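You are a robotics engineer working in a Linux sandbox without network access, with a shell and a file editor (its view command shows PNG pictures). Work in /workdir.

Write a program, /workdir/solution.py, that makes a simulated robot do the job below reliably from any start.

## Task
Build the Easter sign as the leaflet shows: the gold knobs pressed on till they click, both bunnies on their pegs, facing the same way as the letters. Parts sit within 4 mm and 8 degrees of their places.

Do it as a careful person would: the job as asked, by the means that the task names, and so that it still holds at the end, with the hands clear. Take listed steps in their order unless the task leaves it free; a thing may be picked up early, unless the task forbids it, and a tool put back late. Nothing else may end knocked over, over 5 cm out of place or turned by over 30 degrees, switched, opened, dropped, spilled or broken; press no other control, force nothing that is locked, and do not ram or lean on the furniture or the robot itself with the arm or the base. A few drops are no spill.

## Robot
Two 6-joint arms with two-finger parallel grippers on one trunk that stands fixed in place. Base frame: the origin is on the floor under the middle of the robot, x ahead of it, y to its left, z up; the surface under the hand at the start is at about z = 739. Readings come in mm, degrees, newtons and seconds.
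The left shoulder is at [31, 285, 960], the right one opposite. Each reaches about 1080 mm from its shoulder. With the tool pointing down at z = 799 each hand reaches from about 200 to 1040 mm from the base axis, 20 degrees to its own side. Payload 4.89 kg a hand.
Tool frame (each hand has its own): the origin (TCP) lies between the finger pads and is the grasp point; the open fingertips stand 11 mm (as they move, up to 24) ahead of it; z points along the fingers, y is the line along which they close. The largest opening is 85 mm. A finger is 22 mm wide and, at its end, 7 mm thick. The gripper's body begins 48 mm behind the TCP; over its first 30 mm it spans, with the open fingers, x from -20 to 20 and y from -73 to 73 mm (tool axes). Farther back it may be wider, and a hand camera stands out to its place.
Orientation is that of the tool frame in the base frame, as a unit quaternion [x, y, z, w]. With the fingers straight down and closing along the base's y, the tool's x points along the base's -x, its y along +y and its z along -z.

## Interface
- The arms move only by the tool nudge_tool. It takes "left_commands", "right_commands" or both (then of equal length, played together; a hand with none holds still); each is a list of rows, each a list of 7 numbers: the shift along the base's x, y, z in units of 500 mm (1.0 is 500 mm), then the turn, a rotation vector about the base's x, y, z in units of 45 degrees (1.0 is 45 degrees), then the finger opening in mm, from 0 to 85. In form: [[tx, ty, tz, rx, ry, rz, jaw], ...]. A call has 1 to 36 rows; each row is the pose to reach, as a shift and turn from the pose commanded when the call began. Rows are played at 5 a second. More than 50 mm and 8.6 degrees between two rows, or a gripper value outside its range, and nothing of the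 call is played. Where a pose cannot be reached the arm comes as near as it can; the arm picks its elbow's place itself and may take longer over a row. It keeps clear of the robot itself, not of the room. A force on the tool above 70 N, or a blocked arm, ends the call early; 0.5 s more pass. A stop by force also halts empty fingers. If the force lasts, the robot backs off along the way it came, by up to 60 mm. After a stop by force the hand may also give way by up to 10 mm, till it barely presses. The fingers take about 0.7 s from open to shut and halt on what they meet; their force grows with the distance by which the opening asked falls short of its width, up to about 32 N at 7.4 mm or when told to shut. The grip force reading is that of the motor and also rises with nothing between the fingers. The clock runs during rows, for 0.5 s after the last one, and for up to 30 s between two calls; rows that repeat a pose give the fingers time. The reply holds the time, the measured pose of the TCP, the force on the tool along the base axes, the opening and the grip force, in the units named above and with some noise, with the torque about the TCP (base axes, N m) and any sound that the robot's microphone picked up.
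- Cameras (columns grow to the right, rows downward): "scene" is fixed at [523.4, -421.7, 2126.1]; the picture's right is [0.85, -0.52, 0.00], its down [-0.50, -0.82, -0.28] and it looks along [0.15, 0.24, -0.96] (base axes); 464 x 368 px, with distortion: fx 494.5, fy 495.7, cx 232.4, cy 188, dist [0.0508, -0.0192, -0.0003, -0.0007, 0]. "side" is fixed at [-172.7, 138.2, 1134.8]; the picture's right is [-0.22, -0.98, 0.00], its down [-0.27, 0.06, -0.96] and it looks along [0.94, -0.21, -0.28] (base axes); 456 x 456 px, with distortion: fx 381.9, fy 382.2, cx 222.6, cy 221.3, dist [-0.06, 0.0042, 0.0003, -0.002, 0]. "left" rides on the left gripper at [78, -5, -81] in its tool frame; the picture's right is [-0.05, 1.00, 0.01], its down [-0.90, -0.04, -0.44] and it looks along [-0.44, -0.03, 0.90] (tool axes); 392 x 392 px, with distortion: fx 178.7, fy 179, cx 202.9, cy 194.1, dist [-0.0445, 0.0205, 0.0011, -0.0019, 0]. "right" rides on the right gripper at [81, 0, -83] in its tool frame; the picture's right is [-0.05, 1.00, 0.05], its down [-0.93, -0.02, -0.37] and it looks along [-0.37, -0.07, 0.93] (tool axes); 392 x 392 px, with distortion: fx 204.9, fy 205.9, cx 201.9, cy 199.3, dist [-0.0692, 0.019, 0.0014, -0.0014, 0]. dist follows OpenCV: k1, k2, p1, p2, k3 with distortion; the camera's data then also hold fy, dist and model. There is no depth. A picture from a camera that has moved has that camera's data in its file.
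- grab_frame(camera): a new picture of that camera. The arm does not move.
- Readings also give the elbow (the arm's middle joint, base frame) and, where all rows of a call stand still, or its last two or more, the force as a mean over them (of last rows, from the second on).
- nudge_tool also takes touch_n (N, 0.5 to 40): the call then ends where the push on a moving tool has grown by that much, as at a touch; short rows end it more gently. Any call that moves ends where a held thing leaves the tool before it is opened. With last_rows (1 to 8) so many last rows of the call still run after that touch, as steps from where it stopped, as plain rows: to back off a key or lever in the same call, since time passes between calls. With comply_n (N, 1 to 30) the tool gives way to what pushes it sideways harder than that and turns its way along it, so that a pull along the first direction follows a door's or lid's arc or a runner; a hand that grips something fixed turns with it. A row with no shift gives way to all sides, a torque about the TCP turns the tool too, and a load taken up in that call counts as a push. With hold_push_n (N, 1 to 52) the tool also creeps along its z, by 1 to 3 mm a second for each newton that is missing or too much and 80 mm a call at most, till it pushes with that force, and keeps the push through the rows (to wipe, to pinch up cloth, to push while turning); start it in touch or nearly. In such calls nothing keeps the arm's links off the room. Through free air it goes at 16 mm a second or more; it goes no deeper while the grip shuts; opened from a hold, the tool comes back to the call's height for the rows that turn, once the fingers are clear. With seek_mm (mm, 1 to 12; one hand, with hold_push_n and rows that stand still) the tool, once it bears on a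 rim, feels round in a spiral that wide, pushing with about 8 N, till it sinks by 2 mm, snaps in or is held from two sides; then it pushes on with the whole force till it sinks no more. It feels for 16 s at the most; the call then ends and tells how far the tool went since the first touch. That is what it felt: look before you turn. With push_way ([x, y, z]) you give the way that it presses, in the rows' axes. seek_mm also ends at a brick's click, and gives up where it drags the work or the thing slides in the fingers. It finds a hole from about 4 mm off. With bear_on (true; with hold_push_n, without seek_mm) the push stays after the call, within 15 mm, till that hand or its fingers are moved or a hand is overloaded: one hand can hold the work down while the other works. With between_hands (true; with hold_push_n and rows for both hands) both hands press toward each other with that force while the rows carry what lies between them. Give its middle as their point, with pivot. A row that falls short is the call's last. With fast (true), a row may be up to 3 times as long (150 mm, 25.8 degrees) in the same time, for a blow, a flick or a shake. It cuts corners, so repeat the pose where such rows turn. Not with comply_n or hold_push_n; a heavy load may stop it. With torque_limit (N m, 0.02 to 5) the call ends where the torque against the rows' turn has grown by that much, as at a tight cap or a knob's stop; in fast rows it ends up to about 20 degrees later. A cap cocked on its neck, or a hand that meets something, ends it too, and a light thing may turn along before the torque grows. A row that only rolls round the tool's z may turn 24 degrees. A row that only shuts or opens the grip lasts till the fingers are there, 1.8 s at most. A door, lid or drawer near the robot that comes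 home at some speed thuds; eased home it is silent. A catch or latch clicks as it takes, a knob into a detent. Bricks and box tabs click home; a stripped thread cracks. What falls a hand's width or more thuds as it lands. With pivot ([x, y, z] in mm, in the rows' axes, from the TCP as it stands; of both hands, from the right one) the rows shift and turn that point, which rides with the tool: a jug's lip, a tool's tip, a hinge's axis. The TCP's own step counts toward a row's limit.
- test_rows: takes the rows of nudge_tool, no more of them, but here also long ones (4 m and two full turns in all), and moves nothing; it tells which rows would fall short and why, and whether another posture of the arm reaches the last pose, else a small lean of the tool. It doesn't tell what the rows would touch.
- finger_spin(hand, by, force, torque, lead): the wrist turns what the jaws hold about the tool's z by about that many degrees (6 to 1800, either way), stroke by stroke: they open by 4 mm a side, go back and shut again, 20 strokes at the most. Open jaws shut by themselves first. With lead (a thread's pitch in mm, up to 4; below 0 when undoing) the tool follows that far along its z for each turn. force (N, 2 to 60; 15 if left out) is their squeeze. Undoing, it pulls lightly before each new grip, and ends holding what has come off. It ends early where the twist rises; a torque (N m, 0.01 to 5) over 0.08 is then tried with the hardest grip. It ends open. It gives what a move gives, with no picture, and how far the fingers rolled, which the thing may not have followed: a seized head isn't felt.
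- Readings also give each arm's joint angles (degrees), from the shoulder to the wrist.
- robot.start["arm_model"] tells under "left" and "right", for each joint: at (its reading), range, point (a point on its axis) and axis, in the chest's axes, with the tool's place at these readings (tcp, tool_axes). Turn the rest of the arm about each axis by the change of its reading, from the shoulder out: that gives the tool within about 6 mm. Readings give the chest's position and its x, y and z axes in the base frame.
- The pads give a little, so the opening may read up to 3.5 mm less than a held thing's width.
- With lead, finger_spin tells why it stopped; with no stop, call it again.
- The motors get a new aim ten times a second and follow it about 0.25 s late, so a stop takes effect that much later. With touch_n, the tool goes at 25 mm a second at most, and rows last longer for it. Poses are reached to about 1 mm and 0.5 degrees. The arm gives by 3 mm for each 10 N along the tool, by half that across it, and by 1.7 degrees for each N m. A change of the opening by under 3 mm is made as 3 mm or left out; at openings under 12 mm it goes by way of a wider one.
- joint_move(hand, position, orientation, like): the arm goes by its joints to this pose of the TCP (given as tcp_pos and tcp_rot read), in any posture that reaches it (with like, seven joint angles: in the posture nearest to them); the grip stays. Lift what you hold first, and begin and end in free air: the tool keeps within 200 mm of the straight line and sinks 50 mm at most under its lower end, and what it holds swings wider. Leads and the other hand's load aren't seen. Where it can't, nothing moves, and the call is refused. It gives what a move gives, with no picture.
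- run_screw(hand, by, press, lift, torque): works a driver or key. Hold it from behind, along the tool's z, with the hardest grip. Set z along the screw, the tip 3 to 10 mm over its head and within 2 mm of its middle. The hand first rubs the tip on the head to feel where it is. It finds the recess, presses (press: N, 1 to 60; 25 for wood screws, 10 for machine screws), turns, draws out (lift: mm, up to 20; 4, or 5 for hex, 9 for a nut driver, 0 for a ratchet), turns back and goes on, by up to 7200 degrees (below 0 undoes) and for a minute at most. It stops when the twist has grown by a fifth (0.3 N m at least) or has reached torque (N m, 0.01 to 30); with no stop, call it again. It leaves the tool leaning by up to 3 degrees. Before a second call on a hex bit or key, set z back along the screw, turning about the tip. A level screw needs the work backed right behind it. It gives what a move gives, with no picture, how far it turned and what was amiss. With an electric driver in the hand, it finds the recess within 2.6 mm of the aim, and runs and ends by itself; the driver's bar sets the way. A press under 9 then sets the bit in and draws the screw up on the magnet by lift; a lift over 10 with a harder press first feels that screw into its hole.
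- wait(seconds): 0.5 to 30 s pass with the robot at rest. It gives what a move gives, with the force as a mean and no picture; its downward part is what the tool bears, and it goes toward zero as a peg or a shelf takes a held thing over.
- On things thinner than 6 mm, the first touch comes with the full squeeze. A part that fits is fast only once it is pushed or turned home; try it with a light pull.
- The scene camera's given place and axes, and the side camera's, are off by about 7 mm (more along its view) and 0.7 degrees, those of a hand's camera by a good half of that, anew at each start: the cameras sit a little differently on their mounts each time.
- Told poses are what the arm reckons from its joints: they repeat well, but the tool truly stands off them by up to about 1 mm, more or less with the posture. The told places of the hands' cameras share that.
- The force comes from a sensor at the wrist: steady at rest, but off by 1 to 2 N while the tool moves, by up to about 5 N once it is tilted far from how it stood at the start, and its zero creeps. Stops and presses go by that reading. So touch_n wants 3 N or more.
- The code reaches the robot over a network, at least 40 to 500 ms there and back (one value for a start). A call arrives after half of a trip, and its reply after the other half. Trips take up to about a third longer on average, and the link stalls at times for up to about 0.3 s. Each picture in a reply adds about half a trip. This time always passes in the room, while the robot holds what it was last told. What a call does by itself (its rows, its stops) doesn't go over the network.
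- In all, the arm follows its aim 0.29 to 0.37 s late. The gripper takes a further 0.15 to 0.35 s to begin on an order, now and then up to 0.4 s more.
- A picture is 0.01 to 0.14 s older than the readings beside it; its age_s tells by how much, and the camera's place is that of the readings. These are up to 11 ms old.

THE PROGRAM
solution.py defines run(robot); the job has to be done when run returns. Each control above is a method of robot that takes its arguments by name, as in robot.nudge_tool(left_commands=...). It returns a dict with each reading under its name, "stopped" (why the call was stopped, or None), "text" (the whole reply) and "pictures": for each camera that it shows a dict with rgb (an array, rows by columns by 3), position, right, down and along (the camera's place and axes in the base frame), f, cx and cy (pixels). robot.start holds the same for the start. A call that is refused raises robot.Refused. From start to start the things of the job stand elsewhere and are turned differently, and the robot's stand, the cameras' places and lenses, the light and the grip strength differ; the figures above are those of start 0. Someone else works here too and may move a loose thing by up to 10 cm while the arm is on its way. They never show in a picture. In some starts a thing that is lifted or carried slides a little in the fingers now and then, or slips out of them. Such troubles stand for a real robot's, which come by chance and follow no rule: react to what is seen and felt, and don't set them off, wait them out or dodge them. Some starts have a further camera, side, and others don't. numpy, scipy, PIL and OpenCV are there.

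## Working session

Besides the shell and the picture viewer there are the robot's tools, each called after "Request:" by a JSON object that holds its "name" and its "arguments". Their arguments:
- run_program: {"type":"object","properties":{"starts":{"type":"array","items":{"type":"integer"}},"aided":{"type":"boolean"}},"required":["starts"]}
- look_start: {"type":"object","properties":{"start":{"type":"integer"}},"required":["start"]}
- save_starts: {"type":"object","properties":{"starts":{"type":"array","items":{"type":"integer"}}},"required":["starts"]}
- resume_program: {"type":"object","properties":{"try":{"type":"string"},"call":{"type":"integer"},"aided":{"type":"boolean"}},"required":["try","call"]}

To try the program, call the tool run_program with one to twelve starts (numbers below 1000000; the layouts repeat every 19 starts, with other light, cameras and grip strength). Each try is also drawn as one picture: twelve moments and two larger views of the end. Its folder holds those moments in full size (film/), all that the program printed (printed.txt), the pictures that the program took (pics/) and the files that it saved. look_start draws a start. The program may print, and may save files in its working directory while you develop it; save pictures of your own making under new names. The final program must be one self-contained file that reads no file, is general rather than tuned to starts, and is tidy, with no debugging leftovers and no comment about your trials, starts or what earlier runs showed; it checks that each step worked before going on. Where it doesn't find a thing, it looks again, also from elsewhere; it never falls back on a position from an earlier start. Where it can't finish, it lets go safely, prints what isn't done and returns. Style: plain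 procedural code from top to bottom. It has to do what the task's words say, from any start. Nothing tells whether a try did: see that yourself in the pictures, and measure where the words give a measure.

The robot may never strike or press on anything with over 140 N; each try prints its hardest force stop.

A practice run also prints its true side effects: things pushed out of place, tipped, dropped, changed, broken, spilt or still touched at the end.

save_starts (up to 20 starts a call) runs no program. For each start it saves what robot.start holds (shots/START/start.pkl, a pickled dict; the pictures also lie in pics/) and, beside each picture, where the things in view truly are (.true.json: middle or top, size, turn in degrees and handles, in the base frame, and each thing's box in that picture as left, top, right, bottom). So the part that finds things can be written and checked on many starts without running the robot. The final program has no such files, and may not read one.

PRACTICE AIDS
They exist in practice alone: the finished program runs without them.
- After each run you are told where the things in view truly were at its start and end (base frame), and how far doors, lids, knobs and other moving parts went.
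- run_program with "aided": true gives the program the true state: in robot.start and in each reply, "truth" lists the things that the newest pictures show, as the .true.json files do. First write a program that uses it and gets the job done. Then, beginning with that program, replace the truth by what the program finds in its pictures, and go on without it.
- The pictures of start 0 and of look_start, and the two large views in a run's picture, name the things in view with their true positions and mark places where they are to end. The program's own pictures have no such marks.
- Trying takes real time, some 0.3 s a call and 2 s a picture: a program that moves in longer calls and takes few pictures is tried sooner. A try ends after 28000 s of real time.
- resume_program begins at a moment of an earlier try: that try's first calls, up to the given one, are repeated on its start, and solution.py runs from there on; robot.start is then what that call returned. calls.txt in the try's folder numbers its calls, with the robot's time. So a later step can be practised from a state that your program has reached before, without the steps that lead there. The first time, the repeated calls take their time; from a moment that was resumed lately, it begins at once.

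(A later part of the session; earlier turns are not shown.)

```bash
cd /workdir; ls; wc -l src/*.py; cat src/a_geom.py src/b_parts.py
```

```text
bunny.npy
cal_left.npy
cal_right.npy
dev
eng0.py
ex.py
f1.py
f2.py
f3.py
f4.py
f5.py
f6.py
f7.py
f8.py
geo.py
lib.py
mont.py
mounts.pkl
o1.txt
o2.txt
pics
runs
shots
solution.py
src
start0
t1.py
t2.py
t3.py
t4.py
t5.py
t6.py
t7.py
t8.py
tr.py
v
  187 src/a_geom.py
   99 src/b_parts.py
  166 src/c_vision.py
  243 src/d_motion.py
  223 src/e_find.py
  153 src/f_setup.py
 1071 total
"""Builds the Easter sign: posts, rail, knobs, pickets, letters, bunnies.

Lengths are mm and angles degrees. Poses are 4 x 4 matrices. The sign's own frame has its origin
in the middle of the base's top, x to the reader's right, y toward the leaflet and z up.
"""
import functools
import itertools
from types import SimpleNamespace

import cv2
import numpy as np
from scipy import ndimage
from scipy.spatial import ConvexHull
from scipy.spatial.transform import Rotation

HANDS = ("left", "right")
UP = np.array([0.0, 0.0, 1.0])


# ---------------------------------------------------------------- poses

def shift(x=0.0, y=0.0, z=0.0):
    pose = np.eye(4)
    pose[:3, 3] = x, y, z
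    return pose


def turn(x=0.0, y=0.0, z=0.0):
    pose = np.eye(4)
    pose[:3, :3] = cv2.Rodrigues(np.radians([x, y, z]))[0]
    return pose


def frame(axes, origin):
    pose = shift(*origin)
    pose[:3, :3] = axes
    return pose


def twist(step):
    return shift(*step[:3]) @ turn(*step[3:6])


def inverse(pose):
    return np.linalg.inv(pose)


def carry(pose, points):
    return np.asarray(points, float) @ pose[:3, :3].T + pose[:3, 3]


def unit(vectors):
    return vectors / np.maximum(np.linalg.norm(vectors, axis=-1, keepdims=True), 1e-9)


def difference(start, end):
    """The shift and the rotation vector, along the outer axes, that take start to end."""
    rotation = Rotation.from_matrix(end[:3, :3] @ start[:3, :3].T)
    return end[:3, 3] - start[:3, 3], rotation.as_rotvec(degrees=True)


def apart(start, end):
    return tuple(float(np.linalg.norm(part)) for part in difference(start, end))


def moved(pose, way, rotation=(0.0, 0.0, 0.0)):
    return frame(turn(*rotation)[:3, :3] @ pose[:3, :3], pose[:3, 3] + way)


def steps(start, end, stride, swing):
    way, rotation = difference(start, end)
    count = int(max(np.linalg.norm(way) / stride, np.linalg.norm(rotation) / swing)) + 1
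    return [moved(start, way * k / count, rotation * k / count) for k in range(1, count + 1)]


def lean(pose):
    return float(np.degrees(np.arccos(np.clip(pose[2, 2], -1, 1))))


# ---------------------------------------------------------------- shapes, as unions of convex pieces

def box(x0, x1, y0, y1, z0, z1):
    return np.array(list(itertools.product((x0, x1), (y0, y1), (z0, z1))), float)


def stack(*levels):
    """A piece through rectangles (half width, half depth, z)."""
    return np.array([(a * x, b * y, z) for x, y, z in levels for a in (-1, 1) for b in (-1, 1)], float)


def circle(x, y, radius, z, count=16):
    angles = np.arange(count) * 2 * np.pi / count
    return np.c_[x + radius * np.cos(angles), y + radius * np.sin(angles), np.full(count, float(z))]


def rectangle(x, y, width, depth, z):
    return np.array([(x + a * width / 2, y + b * depth / 2, z) for a, b in ((-1, -1), (1, -1), (1, 1), (-1, 1))])


def lathe(*levels):
    """A round piece through circles (radius, z)."""
    return np.vstack([circle(0, 0, radius, z) for radius, z in levels])


def prism(outline, half_depth=6.0):
    return np.array([(x, y, z) for x, z in outline for y in (-half_depth, half_depth)], float)


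def stroke(path, width=8.5):
    """The pieces of a letter's stroke along a path of points (x, z)."""
    path = np.array(path, float)
    along = unit(np.diff(path, axis=0))[np.r_[0, 0:len(path) - 1, -1]]
    mitre = unit(along[:-1] + along[1:])
    half = mitre[:, ::-1] * (1, -1) * width / 2 / (mitre * along[1:]).sum(1, keepdims=True)
    return [prism(np.vstack([(path - half)[k:k + 2], (path + half)[k:k + 2]])) for k in range(len(path) - 1)]


def egg(middle, radii, rotation=(0.0, 0.0, 0.0), count=120):
    k = np.arange(count) + 0.5
    z = 1 - 2 * k / count
    ball = np.c_[np.sqrt(1 - z * z) * np.cos(2.39996 * k), np.sqrt(1 - z * z) * np.sin(2.39996 * k), z]
    return carry(shift(*middle) @ turn(*rotation), ball * radii * (1 + 1.4 / count))


def depth_inside(shape, points):
    """How deep each point lies in each piece; below zero outside."""
    heights = points @ shape["planes"][:, :3].T + shape["planes"][:, 3]
    return -np.maximum.reduceat(heights, shape["first"], axis=1)


def make_shape(pieces, rims=(), spacing=2.0, trim=()):
    """Pieces, their face planes, and points along all edges with the normals of the faces that meet there.

    Rims are the outlines of holes in faces that look up. Pieces listed in trim have a colour of their own.
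    """
    planes, samples = [], []

    def sample(a, b, left, right, owner):
        length = np.linalg.norm(b - a)
        count = max(1, int(length / spacing))
        for k in range(count):
            samples.append(np.r_[a + (b - a) * (k + 1) / (count + 1), (b - a) / length, left, right,
                                 owner, length / count])

    for owner, corners in enumerate(pieces):
        hull = ConvexHull(corners)
        planes.append(np.unique(hull.equations.round(5), axis=0))
        for face, (simplex, beside) in enumerate(zip(hull.simplices, hull.neighbors)):
            for k, other in enumerate(beside):
                left, right = hull.equations[face, :3], hull.equations[other, :3]
                if other > face and left @ right < 0.99999:
                    sample(corners[simplex[k - 1]], corners[simplex[k - 2]], left, right, owner)
    for rim in rims:
        for a, b in zip(rim, np.roll(rim, -1, axis=0)):
            sample(a, b, UP, UP, -1)
    shape = {"pieces": list(pieces), "rims": list(rims), "trim": tuple(trim), "planes": np.vstack(planes),
             "first": np.cumsum([0] + [len(p) for p in planes[:-1]])}
    corners = np.vstack(pieces)
    shape["corners"] = corners[ConvexHull(corners).vertices]
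    shape["bulk"] = corners[np.unique((corners @ egg((0, 0, 0), 1 / np.ptp(corners, axis=0), count=60).T).argmax(0))]
    shape["middle"] = (corners.min(0) + corners.max(0)) / 2
    shape["radius"] = np.linalg.norm(corners - shape["middle"], axis=1).max()
    samples = np.array(samples)
    points, left, right = samples[:, :3], samples[:, 6:9], samples[:, 9:12]
    is_trim = np.isin(np.arange(len(pieces)), trim)
    same_paint = is_trim[samples[:, 12].astype(int)][:, None] == is_trim
    buried = depth_inside(shape, points).max(1) > 0.3
    for a, b in ((left, right), (right, left)):
        beyond = points + 0.2 * unit(a - b * (a * b).sum(1, keepdims=True)) - 0.2 * b
        flush = (depth_inside(shape, beyond) > 0) & same_paint & (samples[:, 12:13] != np.arange(len(pieces)))
        buried |= flush.any(1)
    samples = samples[~buried | (samples[:, 12] < 0)]
    shape.update(points=samples[:, :3], along=samples[:, 3:6], left=samples[:, 6:9], right=samples[:, 9:12],
                 owner=samples[:, 12].astype(int), length=samples[:, 13])
    return shape


def blocked(shape, starts, ways):
    """Which of the segments from starts along ways pass through the shape."""
    normals = shape["planes"][:, :3].T
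    height = starts @ normals + shape["planes"][:, 3] + 0.12
    rate = ways @ normals
    rate[np.abs(rate) < 1e-9] = 1e-9
    cut = -height / rate
    enter = np.maximum.reduceat(np.where(rate < 0, cut, 0.0), shape["first"], axis=1)
    leave = np.minimum.reduceat(np.where(rate > 0, cut, 1.0), shape["first"], axis=1)
    return (np.maximum(enter, 0) < np.minimum(leave, 1)).any(1)


# ---------------------------------------------------------------- the kit, at its nominal size

FENCE_Y, LETTER_Y = 36.0, -26.0
POST_X = (-132.0, 132.0)
PICKET_X = (-92.0, -46.0, 0.0, 46.0, 92.0)
LETTER_X = (-105.0, -63.0, -21.0, 21.0, 63.0, 105.0)
MAT_Z, TABLE_Z = -26.0, -34.0
BASE_RIMS = ([rectangle(x, FENCE_Y, 17.05, 17.05, 0) for x in POST_X]
             + [rectangle(x, FENCE_Y, 27.3, 7.2, 0) for x in PICKET_X]
             + [rectangle(x, LETTER_Y, 35.4, 13.35, 0) for x in LETTER_X])
BASE_PLATE = box(-200, 200, -60, 60, MAT_Z, 0)
PEGS = ((-170.0, -12.0, 0.0), (170.0, -12.0, 0.0))
SLOT_DEPTH = 16.0
TABLE, MAT = box(-642, 642, -287, 600, -70, TABLE_Z), box(-410.4, 410.4, -240, 90, TABLE_Z, MAT_Z)
HOLDERS = [box(237.3, 373.3, -112, 72, MAT_Z, -14), box(-294.2, -246.2, -134, 82, MAT_Z, -10),
           box(-382.5, -334.5, -36, 82, MAT_Z, -10), box(-75, -65, -140, -100, MAT_Z, -14),
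           box(65, 75, -140, -100, MAT_Z, -14)]
TRAY_RIMS = [rectangle(x, y, 35.4, 13.4, -14) for x in (265.3, 345.3) for y in (-95, -20, 55)]
LEAFLET = np.array([(x, y, z) for x in (-210, 210) for y, z in ((0, 0), (148.5, 257.2), (185, -3))], float)

# Name, kind and colour: log(red / green), log(blue / green) and log(brightness). The plainest to see come first.
WHITE, GOLD, PINK, PURPLE = (0.0, 0.0, 5.0), (0.16, -0.8, 4.5), (0.46, 0.23, 4.8), (0.17, 0.46, 4.8)
KIT = ([("pink E", "E", PINK), ("purple E", "E", PURPLE), ("green S", "S", (-0.43, -0.28, 4.75)),
        ("blue T", "T", (-0.33, 0.25, 4.9)), ("yellow A", "A", (0.12, -0.84, 4.7)),
        ("orange R", "R", (0.41, -0.82, 4.6)), ("black bunny", "bunny", (-0.06, 0.02, 3.4))]
       + [("knob", "knob", GOLD)] * 2 + [("picket", "picket", WHITE)] * 5 + [("post", "post", WHITE)] * 2
       + [("rail", "rail", (0.11, -0.17, 5.2)), ("beige bunny", "bunny", (0.15, -0.26, 4.65))])
SYMMETRY = {"post": 4, "rail": 2, "knob": 12, "picket": 2, "A": 2, "T": 2}

# Where a part can be pinched: the axis along which the jaws close, the middle, the width and a cost.
LETTER_GRIPS = [(1, (0, 0, 56), 12, 0), (1, (0, 0, 37), 12, 4), (1, (0, 0, 9), 12, 20), (0, (0, 0, 11.5), 34, 20),
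                (2, (0, 0, 30.75), 61.5, 35)]
GRIPS = {"post": [(1, (0, 0, 52), 16, 0)], "rail": [(1, (x, 0, 6), 20, abs(x) / 2) for x in (0, -30, 30)],
         "knob": [(1, (0, 0, 8), 22, 0)], "picket": [(1, (0, 0, 94), 6, 0), (0, (0, 0, 90), 26, 20)],
         "bunny": [(0, (0.4, -5, 13), 35.6, 0), (0, (1.2, -17.7, 29), 27.8, 30), (1, (0, -0.7, 12), 49.8, 50)],
         **dict.fromkeys("EASTR", LETTER_GRIPS)}


def kit_shapes(scale):
    """Each kind of part, upright and facing the reader, with the origin in the middle of its foot."""
    tab = stack((15.5, 4.5, 0), (17, 6, 1.8), (17, 6, 16))
    leg = prism([(-17, 16), (-8.2, 16), (2.7, 61.5), (-6.1, 61.5)])
    hook = np.array([(13.3, 13.2), (6.3, 18.2), (0, 18.7), (-6.3, 18), (-10.9, 13.9), (-11.4, 7.9), (-6.4, 2.6)])
    bowl = [(2.2 + 9.3 * np.cos(a), 47.6 + 9.6 * np.sin(a)) for a in np.radians(np.arange(90, -91, -30))]
    foot = egg((13.3, -14.6, 2), (4.2, 8.6, 5.6), (0, -9, 5), 30)
    bunny = [egg((0, 0.4, 8.5), (17.9, 20.6, 19.7), (10, 0, 0), 160), egg((0, -17.7, 29.1), (13.9, 14.9, 12.6), (16, 0, 0), 90),
             egg((2.8, -6.4, 47.1), (4.9, 6.6, 11.4), count=40), egg((-6, -0.5, 42.1), (3.9, 6, 6.5), (-21, 0, 0), 30),
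             egg((0.8, 4, 43.7), (7.6, 5.2, 2.8), (-19, -5, 11), 30), egg((0, 20, 13.1), (5, 4.2, 4.7), count=24),
             egg((0, -30.8, 28.8), (2.3, 2.6, 2.6), count=14), egg((0, -18.6, 11.6), (10, 7, 5), count=24),
             foot, foot * (-1, 1, 1)]
    kinds = {
        "bench": ([BASE_PLATE, MAT] + HOLDERS + [lathe((5.2, 0), (5.2, 9), (3.6, 11.7)) + peg for peg in PEGS],
                  BASE_RIMS + TRAY_RIMS, ()),
        "post": ([stack((6.5, 6.5, 0), (8, 8, 1.8), (8, 8, 69)), lathe((4, 69), (4, 85), (3, 87))], (), (1,)),
        "rail": ([box(-145, 145, -10, 10, 0, 8)],
                 [rectangle(x, 0, 27.6, 7.6, 8) for x in PICKET_X] + [circle(x, 0, 4.7, 8) for x in POST_X], ()),
        "knob": ([lathe(*[(11.15 * np.cos(a), 8 + 11.1 * np.sin(a)) for a in np.linspace(-0.805, 1.43, 9)])], (), ()),
        "picket": ([stack((11.5, 1.8, 0), (13, 3, 1.8), (13, 3, 102), (0.3, 3, 118))], (), ()),
        "E": ([tab, box(-15.7, -7, -6, 6, 16, 61.5), box(-7, 16.5, -6, 6, 52.9, 61.5),
               box(-7, 11.4, -6, 6, 34.3, 43.1), box(-7, 16.5, -6, 6, 16, 24.6)], (), (0,)),
        "A": ([tab, leg, leg * (-1, 1, 1), box(-8, 8, -6, 6, 26.1, 35.3)], (), (0,)),
        "S": ([tab] + stroke(np.vstack([hook, -hook[::-1]]) + (0, 38.8), 8.4), (), (0,)),
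        "T": ([tab, box(-16.8, 16.8, -6, 6, 53, 61.5), box(-4.3, 4.3, -6, 6, 16, 53)], (), (0,)),
        "R": ([tab, box(-15.8, -7.2, -6, 6, 16, 61.5), prism([(-6, 37), (4.6, 37), (16.8, 16), (6.8, 16)])]
              + stroke([(-7.2, 57.2), *bowl, (-7.2, 38)], 8.6), (), (0,)),
        "bunny": ([np.maximum(carry(turn(z=4), piece), (-99, -99, 0)) for piece in bunny], (), ())}
    return {kind: make_shape([piece * scale for piece in pieces], [rim * scale for rim in rims],
                             4.0 if rims else 2.0, trim) for kind, (pieces, rims, trim) in kinds.items()}


# ---------------------------------------------------------------- the robot's own build

def tip_reach(jaw):
    """How far the fingertips stand ahead of the TCP."""
    return float(np.sqrt(57.5 ** 2 - (jaw / 2 - 5.7) ** 2) - 33.0)


def gripper_pieces(jaw):
    """Both pads, then the linkages, the body and the camera, in the tool frame."""
    half, tip = jaw / 2, tip_reach(jaw)
    knuckle = np.array([half + 7.5, tip - 44.5])
    heel = knuckle + (18, -6.5)
    swing = 0.699 - np.arcsin((knuckle[0] - 13.2) / 57.5)
    crank = np.array([30.6 + 31.8 * np.cos(swing - 0.129), -83.5 + 31.8 * np.sin(swing - 0.129)])

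    def link(width, *ends):
        return np.vstack([np.roll(circle(y, z, 6.5, x, 8), 1, axis=1) for y, z in ends for x in (-width, width)])

    finger = [box(-11, 11, half, half + 7.5, tip - 37.5, tip),
              box(-7.5, 7.5, half + 7, half + 14.5, knuckle[1], tip - 8),
              link(13.5, knuckle, heel), link(19.5, knuckle, (13.2, -77.5)),
              link(13.5, heel, crank), link(13.5, crank, (30.6, -83.5))]
    body = np.vstack([circle(0, 0, 40, -150), circle(0, 0, 40, -92), box(-18, 18, -36, 36, -80, -63)])
    return ([piece * (1, side, 1) for piece in finger for side in (1, -1)]
            + [body, box(-56, -30, -17, 17, -128, -82),
               prism([(62, -82), (96, -72), (106, -92), (98, -104), (70, -112)], 19),
               prism([(70, -90), (75, -110), (36, -132), (36, -105)], 10)])
```

```bash
cd /workdir; cat src/c_vision.py src/d_motion.py
```

```text
# ---------------------------------------------------------------- pictures and edge fitting

OPPONENT = np.array([[0.35, 0.35, 0.35], [1, -1, 0], [0.55, 0.55, -1.1]], np.float32)


def make_view(picture):
    view = dict(picture)
    axes = np.c_[picture["right"], picture["down"], picture["along"]]
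    view["told"] = frame(Rotation.from_matrix(axes).as_matrix(), picture["position"])
    view["smooth"] = cv2.GaussianBlur(np.asarray(picture["rgb"], np.float32), (0, 0), 0.6)
    view["image"] = view["smooth"] @ OPPONENT.T
    view["hidden"] = np.zeros(view["image"].shape[:2], np.uint8)
    return view


def project(view, points):
    """Pixels of points given in the camera's frame."""
    k1, k2, p1, p2, k3 = view.get("dist", np.zeros(5))
    z = np.maximum(points[..., 2], 1.0)
    x, y = points[..., 0] / z, points[..., 1] / z
    r = np.minimum(x * x + y * y, 2.5)
    gain = 1 + r * (k1 + r * (k2 + r * k3)) + 2 * np.clip(p1 * y + p2 * x, -0.01, 0.01)
    return np.stack([view["f"] * (x * gain + p2 * r) + view["cx"],
                     view.get("fy", view["f"]) * (y * gain + p1 * r) + view["cy"]], -1)


def read(image, pixels, method=cv2.INTER_LINEAR, outside=0):
    return cv2.remap(image, pixels.astype(np.float32), None, method, borderValue=outside)


def silhouette(view, pieces, pose, size=None, corner=(0, 0), zoom=1.0):
    mask = np.zeros(size or view["hidden"].shape, np.uint8)
    for piece in pieces:
        points = carry(pose, piece)
        if points[:, 2].max() > 10:
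            pixels = np.clip((project(view, points) - corner) * zoom, -30000, 30000)
            cv2.fillConvexPoly(mask, cv2.convexHull(np.round(pixels * 8).astype(np.int32)), 1, shift=3)
    return mask


def grow(mask, by):
    disc = cv2.getStructuringElement(cv2.MORPH_ELLIPSE, (2 * abs(by) + 1,) * 2)
    return (cv2.dilate if by > 0 else cv2.erode)(mask, disc)


def seen_edges(shape, pose, view):
    """Indices of the shape's edge points that show in the view; pose takes the shape to the camera."""
    sight = inverse(pose)[:3, 3] - shape["points"]
    left, right = ((unit(sight) * shape[side]).sum(1) for side in ("left", "right"))
    sharp = ((shape["left"] * shape["right"]).sum(1) < 0.6) | (shape["owner"] < 0)
    index = np.flatnonzero((left * right < 0) | (sharp & (np.minimum(left, right) > 0.25)))
    points = carry(pose, shape["points"][index])
    pixels = project(view, points)
    limit = np.array(view["hidden"].shape[::-1]) - 7
    inside = (points[:, 2] > 20) & (pixels.min(1) > 6) & (pixels < limit).all(1)
    index, pixels = index[inside], np.round(pixels[inside]).astype(int)
    index = index[view["hidden"][pixels[:, 1], pixels[:, 0]] == 0]
    index = index[~blocked(shape, shape["points"][index], sight[index])]
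    for other, place in view.get("screens", ()):
        into = inverse(place) @ view["camera"]
        points = carry(into @ pose, shape["points"][index])
        ways = into[:3, 3] - points
        if len(index) and np.linalg.norm(np.cross(unit(ways), into[:3, 3] - other["middle"]), axis=1).min() < other["radius"]:
            index = index[~blocked(other, points, ways)]
    return index


def match_edges(shape, pose, view, reach):
    """For each edge point in view, the likeliest edge of the picture within about reach pixels."""
    index = seen_edges(shape, pose, view)
    if len(index) < 3:
        return None
    points = shape["points"][index]
    pixels = project(view, carry(pose, points))
    along = project(view, carry(pose, points + shape["along"][index] * shape["length"][index, None])) - pixels
    span = np.minimum(np.linalg.norm(along, axis=1), 4) / 3
    along = unit(along)
    normal = np.c_[-along[:, 1], along[:, 0]]
    offsets = np.arange(-np.ceil(2 * reach + 2), np.ceil(2 * reach + 2) + 0.1, 0.5)
    line = pixels[:, None] + offsets[:, None] * normal[:, None]
    before, middle, after = (read(view["image"], line + k * along[:, None], cv2.INTER_CUBIC) for k in (-1, 0, 1))
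    profile = (before + middle + after) / 3
    slope = np.linalg.norm(profile[:, 2:] - profile[:, :-2], axis=2)
    askew = np.linalg.norm(after - before, axis=2)[:, 2:-2] / 2
    peak, offsets = slope[:, 1:-1], offsets[2:-2]
    clarity = peak ** 2 / (peak ** 2 + 16 + 2 * askew ** 2) * (peak >= slope[:, :-2]) * (peak > slope[:, 2:])
    best = (clarity * np.sqrt(peak) * np.exp(-0.5 * (offsets / reach) ** 2)).argmax(1)
    row = np.arange(len(best))
    a, b, c = (slope[row, best + k] for k in range(3))
    offset = offsets[best] + 0.25 * np.clip((c - a) / np.maximum(2 * b - a - c, 1e-6), -1, 1)
    return {"view": view, "points": points, "normal": normal, "span": span, "weight": span * clarity[row, best],
            "offset": offset, "goal": (pixels * normal).sum(1) + offset}


def adjust(terms, values, prior, spread, reach, rounds=2):
    """Robust least squares; each term is matched edges and the pose that the values give their shape."""
    values, spread = np.array(values, float), np.array(spread, float)
    free = np.flatnonzero(spread)
    for _ in range(rounds):
        stiffness = np.diag(spread[free] ** -2.0)
        pull = stiffness @ (prior - values)[free]
        trials = [values] + list(values + 1e-3 * np.eye(len(values))[free])
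        for edges, pose_of in terms:
            if edges:
                pixels = project(edges["view"], np.array([carry(pose_of(x), edges["points"]) for x in trials]))
                miss = edges["goal"] - (pixels * edges["normal"]).sum(2)
                slope = (miss[0] - miss[1:]) * 1e3
                weighted = slope * 4 * edges["weight"] / (1 + (miss[0] / (0.6 * reach)) ** 2)
                stiffness += weighted @ slope.T
                pull += weighted @ miss[0]
        values[free] += np.linalg.solve(stiffness, pull)
    return values


def fit(shape, pose, views, spread, reaches=(3, 2, 1.5, 1, 1), about=None):
    """Moves a shape onto the views' edges. spread tells how far it may shift and turn in the frame about."""
    about = shift(*carry(pose, shape["middle"])) if about is None else about
    rest = inverse(about) @ pose
    values = np.zeros(6)
    for reach in reaches:
        terms = []
        for view in views:
            def pose_of(x, camera=inverse(view["camera"]) @ about):
                return camera @ twist(x) @ rest
            terms.append((match_edges(shape, pose_of(values), view, reach), pose_of))
        values = adjust(terms, values, np.zeros(6), spread, reach)
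    return about @ twist(values) @ rest


def edge_score(shape, pose, views, slack=0.8):
    """The share of the shape's visible edges that the views bear out."""
    borne, length = 0.0, 3.0
    for view in views:
        edges = match_edges(shape, inverse(view["camera"]) @ pose, view, slack)
        if edges:
            borne += edges["weight"] @ np.exp(-0.5 * (edges["offset"] / slack) ** 2)
            length += edges["span"].sum()
    return borne / length


def spot_base(view, guess, extent, grain, yaws, scales):
    """Matches the base's outline and slots against a plan of the view. Gives a score, the pose and the size."""
    line = np.arange(-extent, extent + 0.1, grain)
    plan = np.dstack([*np.meshgrid(line, line), np.zeros((len(line),) * 2)])
    rgb = read(view["smooth"], project(view, carry(inverse(view["told"]) @ guess, plan)))
    warmth = (rgb[..., 0] - rgb[..., 1]) / (rgb[..., 0] + rgb[..., 1] + 30)
    lit = grow(grow(rgb[..., 0], int(11 / grain)), -int(11 / grain))
    hollow = (lit - rgb[..., 0]) / (lit + 30)
    half = int(240 / grain)
    best = (-np.inf, guess, 1.0)
    for yaw, scale in itertools.product(yaws, scales):
        def draw(outlines):
            canvas = np.zeros((2 * half + 1,) * 2, np.uint8)
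            corners = [carry(turn(z=yaw), outline)[:, :2] * scale / grain + half for outline in outlines]
            cv2.fillPoly(canvas, [np.round(c * 8).astype(np.int32) for c in corners], 1, shift=3)
            return canvas.astype(np.float32) / canvas.sum(dtype=np.float32)
        plate = draw([rectangle(0, 0, 396, 116, 0)])
        border = draw([rectangle(0, 0, 404, 124, 0), rectangle(0, -8, 434, 166, 0)])
        outline = cv2.matchTemplate(warmth, plate - border, cv2.TM_CCORR)
        slots = cv2.matchTemplate(hollow, draw(BASE_RIMS) - plate, cv2.TM_CCORR)
        _, score, _, at = cv2.minMaxLoc(np.maximum(outline, 0) * np.maximum(slots + 0.05, 0))
        if score > best[0]:
            best = (score, guess @ shift(*((np.array(at) + half) * grain - extent)) @ turn(z=yaw), scale)
    return best


# ---------------------------------------------------------------- reach and clearance

def pointing(yaw=0.0, tilt=0.0):
    """Fingers down with the camera toward the reader, tilted away from the camera, then turned."""
    return turn(z=yaw) @ turn(x=tilt) @ frame([[0, -1, 0], [-1, 0, 0], [0, 0, -1]], (0, 0, 0))


def shoulder(job, hand):
    return carry(job.mount[hand], (60, 420 if hand == "left" else -420, 960))


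def bearing(job, hand, point):
    """The yaw at which the hand looks away from its shoulder."""
    way = point - shoulder(job, hand)
    return np.degrees(np.arctan2(-way[0], way[1])) + (10 if hand == "left" else -10)


def posture(job, hand, pose):
    """Balls (x, y, z, radius) that cover the arm for a pose of the tool, or None if it is out of reach."""
    side = 1 if hand == "left" else -1
    root, ahead = shoulder(job, hand), pose[:3, 2]
    wrist = pose[:3, 3] - 242 * ahead - root
    if np.hypot(*wrist[:2]) < 250:
        return None
    heading = np.arctan2(wrist[1], wrist[0]) + side * np.arcsin(134 / np.hypot(*wrist[:2]))
    out, across = turn(z=np.degrees(heading))[:3, :2].T
    link = unit(np.cross(ahead, across))
    bend = wrist - 100 * link
    span = np.hypot(bend @ out, bend[2])
    if not 190 < span < 808 or abs(ahead @ across) > 0.9 or pose[:3, 0] @ link > 0.985:
        return None
    pitch = np.arctan2(bend @ out, bend[2]) - np.arccos((425 ** 2 + span ** 2 - 392 ** 2) / (850 * span))
    elbow, end = 425 * (np.sin(pitch) * out + np.cos(pitch) * UP), bend + side * 127 * across
    balls = [(elbow, 72), ((elbow + end) / 2, 52), (elbow * 0.25 + end * 0.75, 52), (end, 66), (bend, 64),
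             ((bend + end) / 2, 52), (wrist, 64), (wrist + 50 * ahead, 50), (wrist + 90 * ahead, 50)]
    return np.array([[*(root + middle), radius] for middle, radius in balls])


def skin(pieces, spacing, padding=0.0):
    """Small balls along the edges and over the faces of pieces."""
    balls = []
    for piece in pieces:
        for a, b, c in piece[ConvexHull(piece).simplices]:
            count = int(np.linalg.norm([a - b, b - c, c - a], axis=1).max() / spacing) + 1
            balls += [a + ((b - a) * i + (c - a) * k) / count for i in range(count + 1) for k in range(count + 1 - i)]
    balls = np.array(balls)
    balls = np.vstack([balls[np.unique(np.round(balls / spacing), axis=0, return_index=True)[1]], *pieces])
    return np.c_[balls, np.full(len(balls), padding)]


@functools.lru_cache(maxsize=None)
def gripper_skin(jaw):
    pieces = gripper_pieces(jaw)
    return np.vstack([skin(pieces[:4], 4), skin(pieces[4:12], 7), skin(pieces[12:], 14, 3)])


def obstacle(corners):
    return np.unique(ConvexHull(corners).equations.round(4), axis=0), corners.min(0), corners.max(0)


def obstacles(job, but=None):
    """The room's fixtures and all parts whose place is known."""
    return job.fixtures + [obstacle(carry(part.pose, part.shape["bulk"])) for part in job.parts
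                           if part.pose is not None and part is not but]


def clearance(balls, pose, around, enough=30.0):
    points, radii = carry(pose, balls[:, :3]), balls[:, 3]
    low, high = points.min(0) - radii.max(), points.max(0) + radii.max()
    for planes, least, most in around:
        if (least - high).max() < enough and (low - most).max() < enough:
            enough = min(enough, ((planes[:, :3] @ points.T + planes[:, 3:]).max(0) - radii).min())
    return enough


def leeway(job, hand, poses, balls, around, least=0.0):
    """The smallest gap that the hand's balls keep over some poses; below zero also if the arm can't get there."""
    for pose in poses:
        arm = posture(job, hand, pose)
        if arm is None or clearance(arm, np.eye(4), around, 1.0) < 0:
            return -99.0
    gap = 30.0
    for pose in poses:
        gap = clearance(balls, pose, around, gap)
        if gap < least:
            break
    return gap


def route(job, hand, start, goal, balls):
    """Corners of a free way: straight, or up, across and down, if need be round the wrist's end stop."""
    around = obstacles(job)
    for rise in (None, 0, 30, 60, 100, 150, 220):
        corners = [start, goal]
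        if rise is not None:
            height = max(start[2, 3], goal[2, 3]) + rise
            corners = [moved(pose, UP * (height - pose[2, 3])) for pose in corners]
        middle = (corners[0][:3, 3] + corners[1][:3, 3]) / 2
        facing = pointing(bearing(job, hand, middle))
        nearer = middle + 120 * facing[:3, 0] - (0.2 * middle[0], 0, 0)
        for via in ([], [shift(*middle) @ facing], [shift(*nearer) @ facing]):
            path = [corners[0], *via, corners[1]]
            across = [pose for a, b in zip(path, path[1:]) for pose in [a] + steps(a, b, 15, 8)]
            upright = steps(start, path[0], 12, 8) + steps(goal, path[-1], 12, 8)
            if leeway(job, hand, across, balls, around, 10) >= 10 and leeway(job, hand, upright, balls, around) > 0:
                return path + [goal]
    return None


# ---------------------------------------------------------------- moving and looking

def told_tool(job, hand):
    return frame(Rotation.from_quat(job.reply[hand + "_tcp_rot"]).as_matrix(), job.reply[hand + "_tcp_pos"])


def tool(job, hand):
    return job.mount[hand] @ told_tool(job, hand)


def opening(job, hand):
    return float(job.reply[hand + "_finger_gap"])


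def force(job, hand):
    return job.mount[hand][:3, :3] @ job.reply.get(hand + "_mean force", job.reply[hand + "_wrist_force"])


def drive(job, hand, corners, jaw=None, stride=35.0, swing=8.0, rest=2, **stops):
    """Takes the tool through some poses. True if nothing ended that early.

    Rows count from the pose that was last commanded, so job.aim keeps track of that one.
    """
    job.jaw[hand] = float(job.jaw[hand] if jaw is None else np.clip(jaw, 0, 85))
    start = job.mount[hand] @ job.aim[hand]
    poses = []
    for a, b in zip([start] + corners, corners):
        if max(apart(a, b)) > 0.01:
            leg = steps(a, b, stride, swing)
            poses += leg[:-1] + steps(([a] + leg)[-2], b, stride / 2, swing / 2)
    poses = (poses or [start]) + (poses or [start])[-1:] * rest
    whole = True
    while poses and whole:
        rows = []
        while poses and len(rows) < 36 and apart(start, poses[0])[1] < 165:
            way, rotation = np.array(difference(start, poses[0])) @ job.mount[hand][:3, :3]
            rows.append([*(way / 500).tolist(), *(rotation / 45).tolist(), job.jaw[hand]])
            last = poses.pop(0)
        job.reply = job.robot.nudge_tool(**{hand + "_commands": rows}, **stops)
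        whole = not job.reply["stopped"] and "out of reach" not in job.reply["text"]
        line = unit(difference(start, last)[0])
        if not whole:
            last = moved(last, line * (difference(last, tool(job, hand))[0] @ line))
        way, rotation = difference(last, tool(job, hand))
        slack = 1.2 + 0.3 * np.linalg.norm(force(job, hand))
        start = moved(last, way * (1 if np.linalg.norm(way) > slack else 0.1),
                      rotation * (1 if np.linalg.norm(rotation) > slack else 0.1))
        job.aim[hand] = inverse(job.mount[hand]) @ start
    return whole


def hand_balls(job, hand):
    """The gripper and what it holds."""
    return np.vstack([gripper_skin(round(opening(job, hand)))]
                     + [skin([carry(part.held, part.shape["bulk"])], 5) for part in job.parts if part.hand == hand])


def travel(job, hand, goal):
    """Goes to a pose through free air, with the other arm out of the way."""
    if job.busy not in (None, hand):
        park(job, job.busy)
    job.busy = hand
    path = route(job, hand, tool(job, hand), goal, hand_balls(job, hand))
    if path is None:
        raise RuntimeError("no free way for the %s hand" % hand)
    if not drive(job, hand, path) or max(apart(tool(job, hand), goal)) > 5:
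        raise RuntimeError("the %s hand was held up: %s" % (hand, job.reply["stopped"] or "it fell short"))


def park(job, hand):
    side = 1 if hand == "left" else -1
    job.busy = hand
    for y in (340, 280, 220):
        pose = job.mount[hand] @ shift(350, side * y, 1130) @ turn(y=180)
        if leeway(job, hand, [pose], gripper_skin(84), job.fixtures) > 0:
            travel(job, hand, pose)
            break
    job.busy = None


def aim_view(job, view):
    """Sets a hand view's place from the calibration, trued up on the bench, and masks the gripper in it."""
    hand = view["hand"]
    view["camera"] = job.stand[hand] @ view["told"] @ inverse(job.told_eye[hand]) @ job.eye[hand]
    view["hidden"] = grow(silhouette(view, gripper_pieces(view["jaw"])[:13], inverse(job.eye[hand])), 3)
    view["cast"], drift = job.cast[hand], np.eye(4)
    if job.screens:
        wrist = view["camera"] @ inverse(job.eye[hand])
        view["screens"] = [(part.shape, wrist @ part.held if part.hand else part.pose) for part in job.parts
                           if part.hand == hand or part.pose is not None]
        drift = fit(*job.screens[0], [view], [0.3, 0.3, 0.3, 0.05, 0.05, 0.05], (1.5, 1, 1), shift(*wrist[:2, 3]))
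    job.mount[hand] = inverse(drift) @ job.stand[hand]
    view["camera"] = inverse(drift) @ view["camera"]
    view["tool"] = view["camera"] @ inverse(job.eye[hand])
    return view


def photograph(job, hand):
    """A picture from a hand that has come to rest."""
    for _ in range(3):
        view = make_view(job.robot.grab_frame(camera=hand)["pictures"][hand])
        view.update(hand=hand, jaw=opening(job, hand), told_eye=inverse(told_tool(job, hand)) @ view["told"])
        if apart(view["told_eye"], job.told_eye[hand])[0] < 0.6:
            break
        drive(job, hand, [])
    return aim_view(job, view)


def vantage(job, hand, aim, yaw, distance, slant, lowest=-20.0):
    """A free pose from which the hand's camera looks down on a point, leaning no more than it must."""
    around = obstacles(job)
    heading, balls = bearing(job, hand, aim), gripper_skin(85)
    choices = itertools.product((0, 12, 24, 36, 48), (0, 20, 45, 80, 130), (0, -50, 50), (0, -25, 25))
    for tilt, back, aside, roll in sorted(choices, key=lambda c: c[0] + c[1] / 2 + abs(c[2]) / 20 + abs(c[3]) / 2):
        far = distance + back
        pose = (shift(*aim) @ turn(z=heading + aside) @ turn(x=tilt) @ pointing(yaw + roll - heading - aside)
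                @ shift(slant * far - 80, 0, 82 - far))
        if pose[2, 3] > lowest and leeway(job, hand, [pose], balls, around, 15) >= 15:
            return pose
    return None


def survey(job, hand, offset=(0.0, 0.0), yaw=0.0, distance=290.0):
    """Pictures of the hand's half of the table."""
    views = []
    for x, y in ((90, -190), (250, -190), (410, -190), (410, -20), (410, 150), (270, 150), (250, -20), (90, 0)):
        aim = np.array([(x + offset[0]) * (-1 if hand == "left" else 1), y + offset[1], -20])
        pose = vantage(job, hand, aim, yaw, distance, 0.2, 140)
        if pose is not None:
            travel(job, hand, pose)
            views.append(photograph(job, hand))
    return views
```

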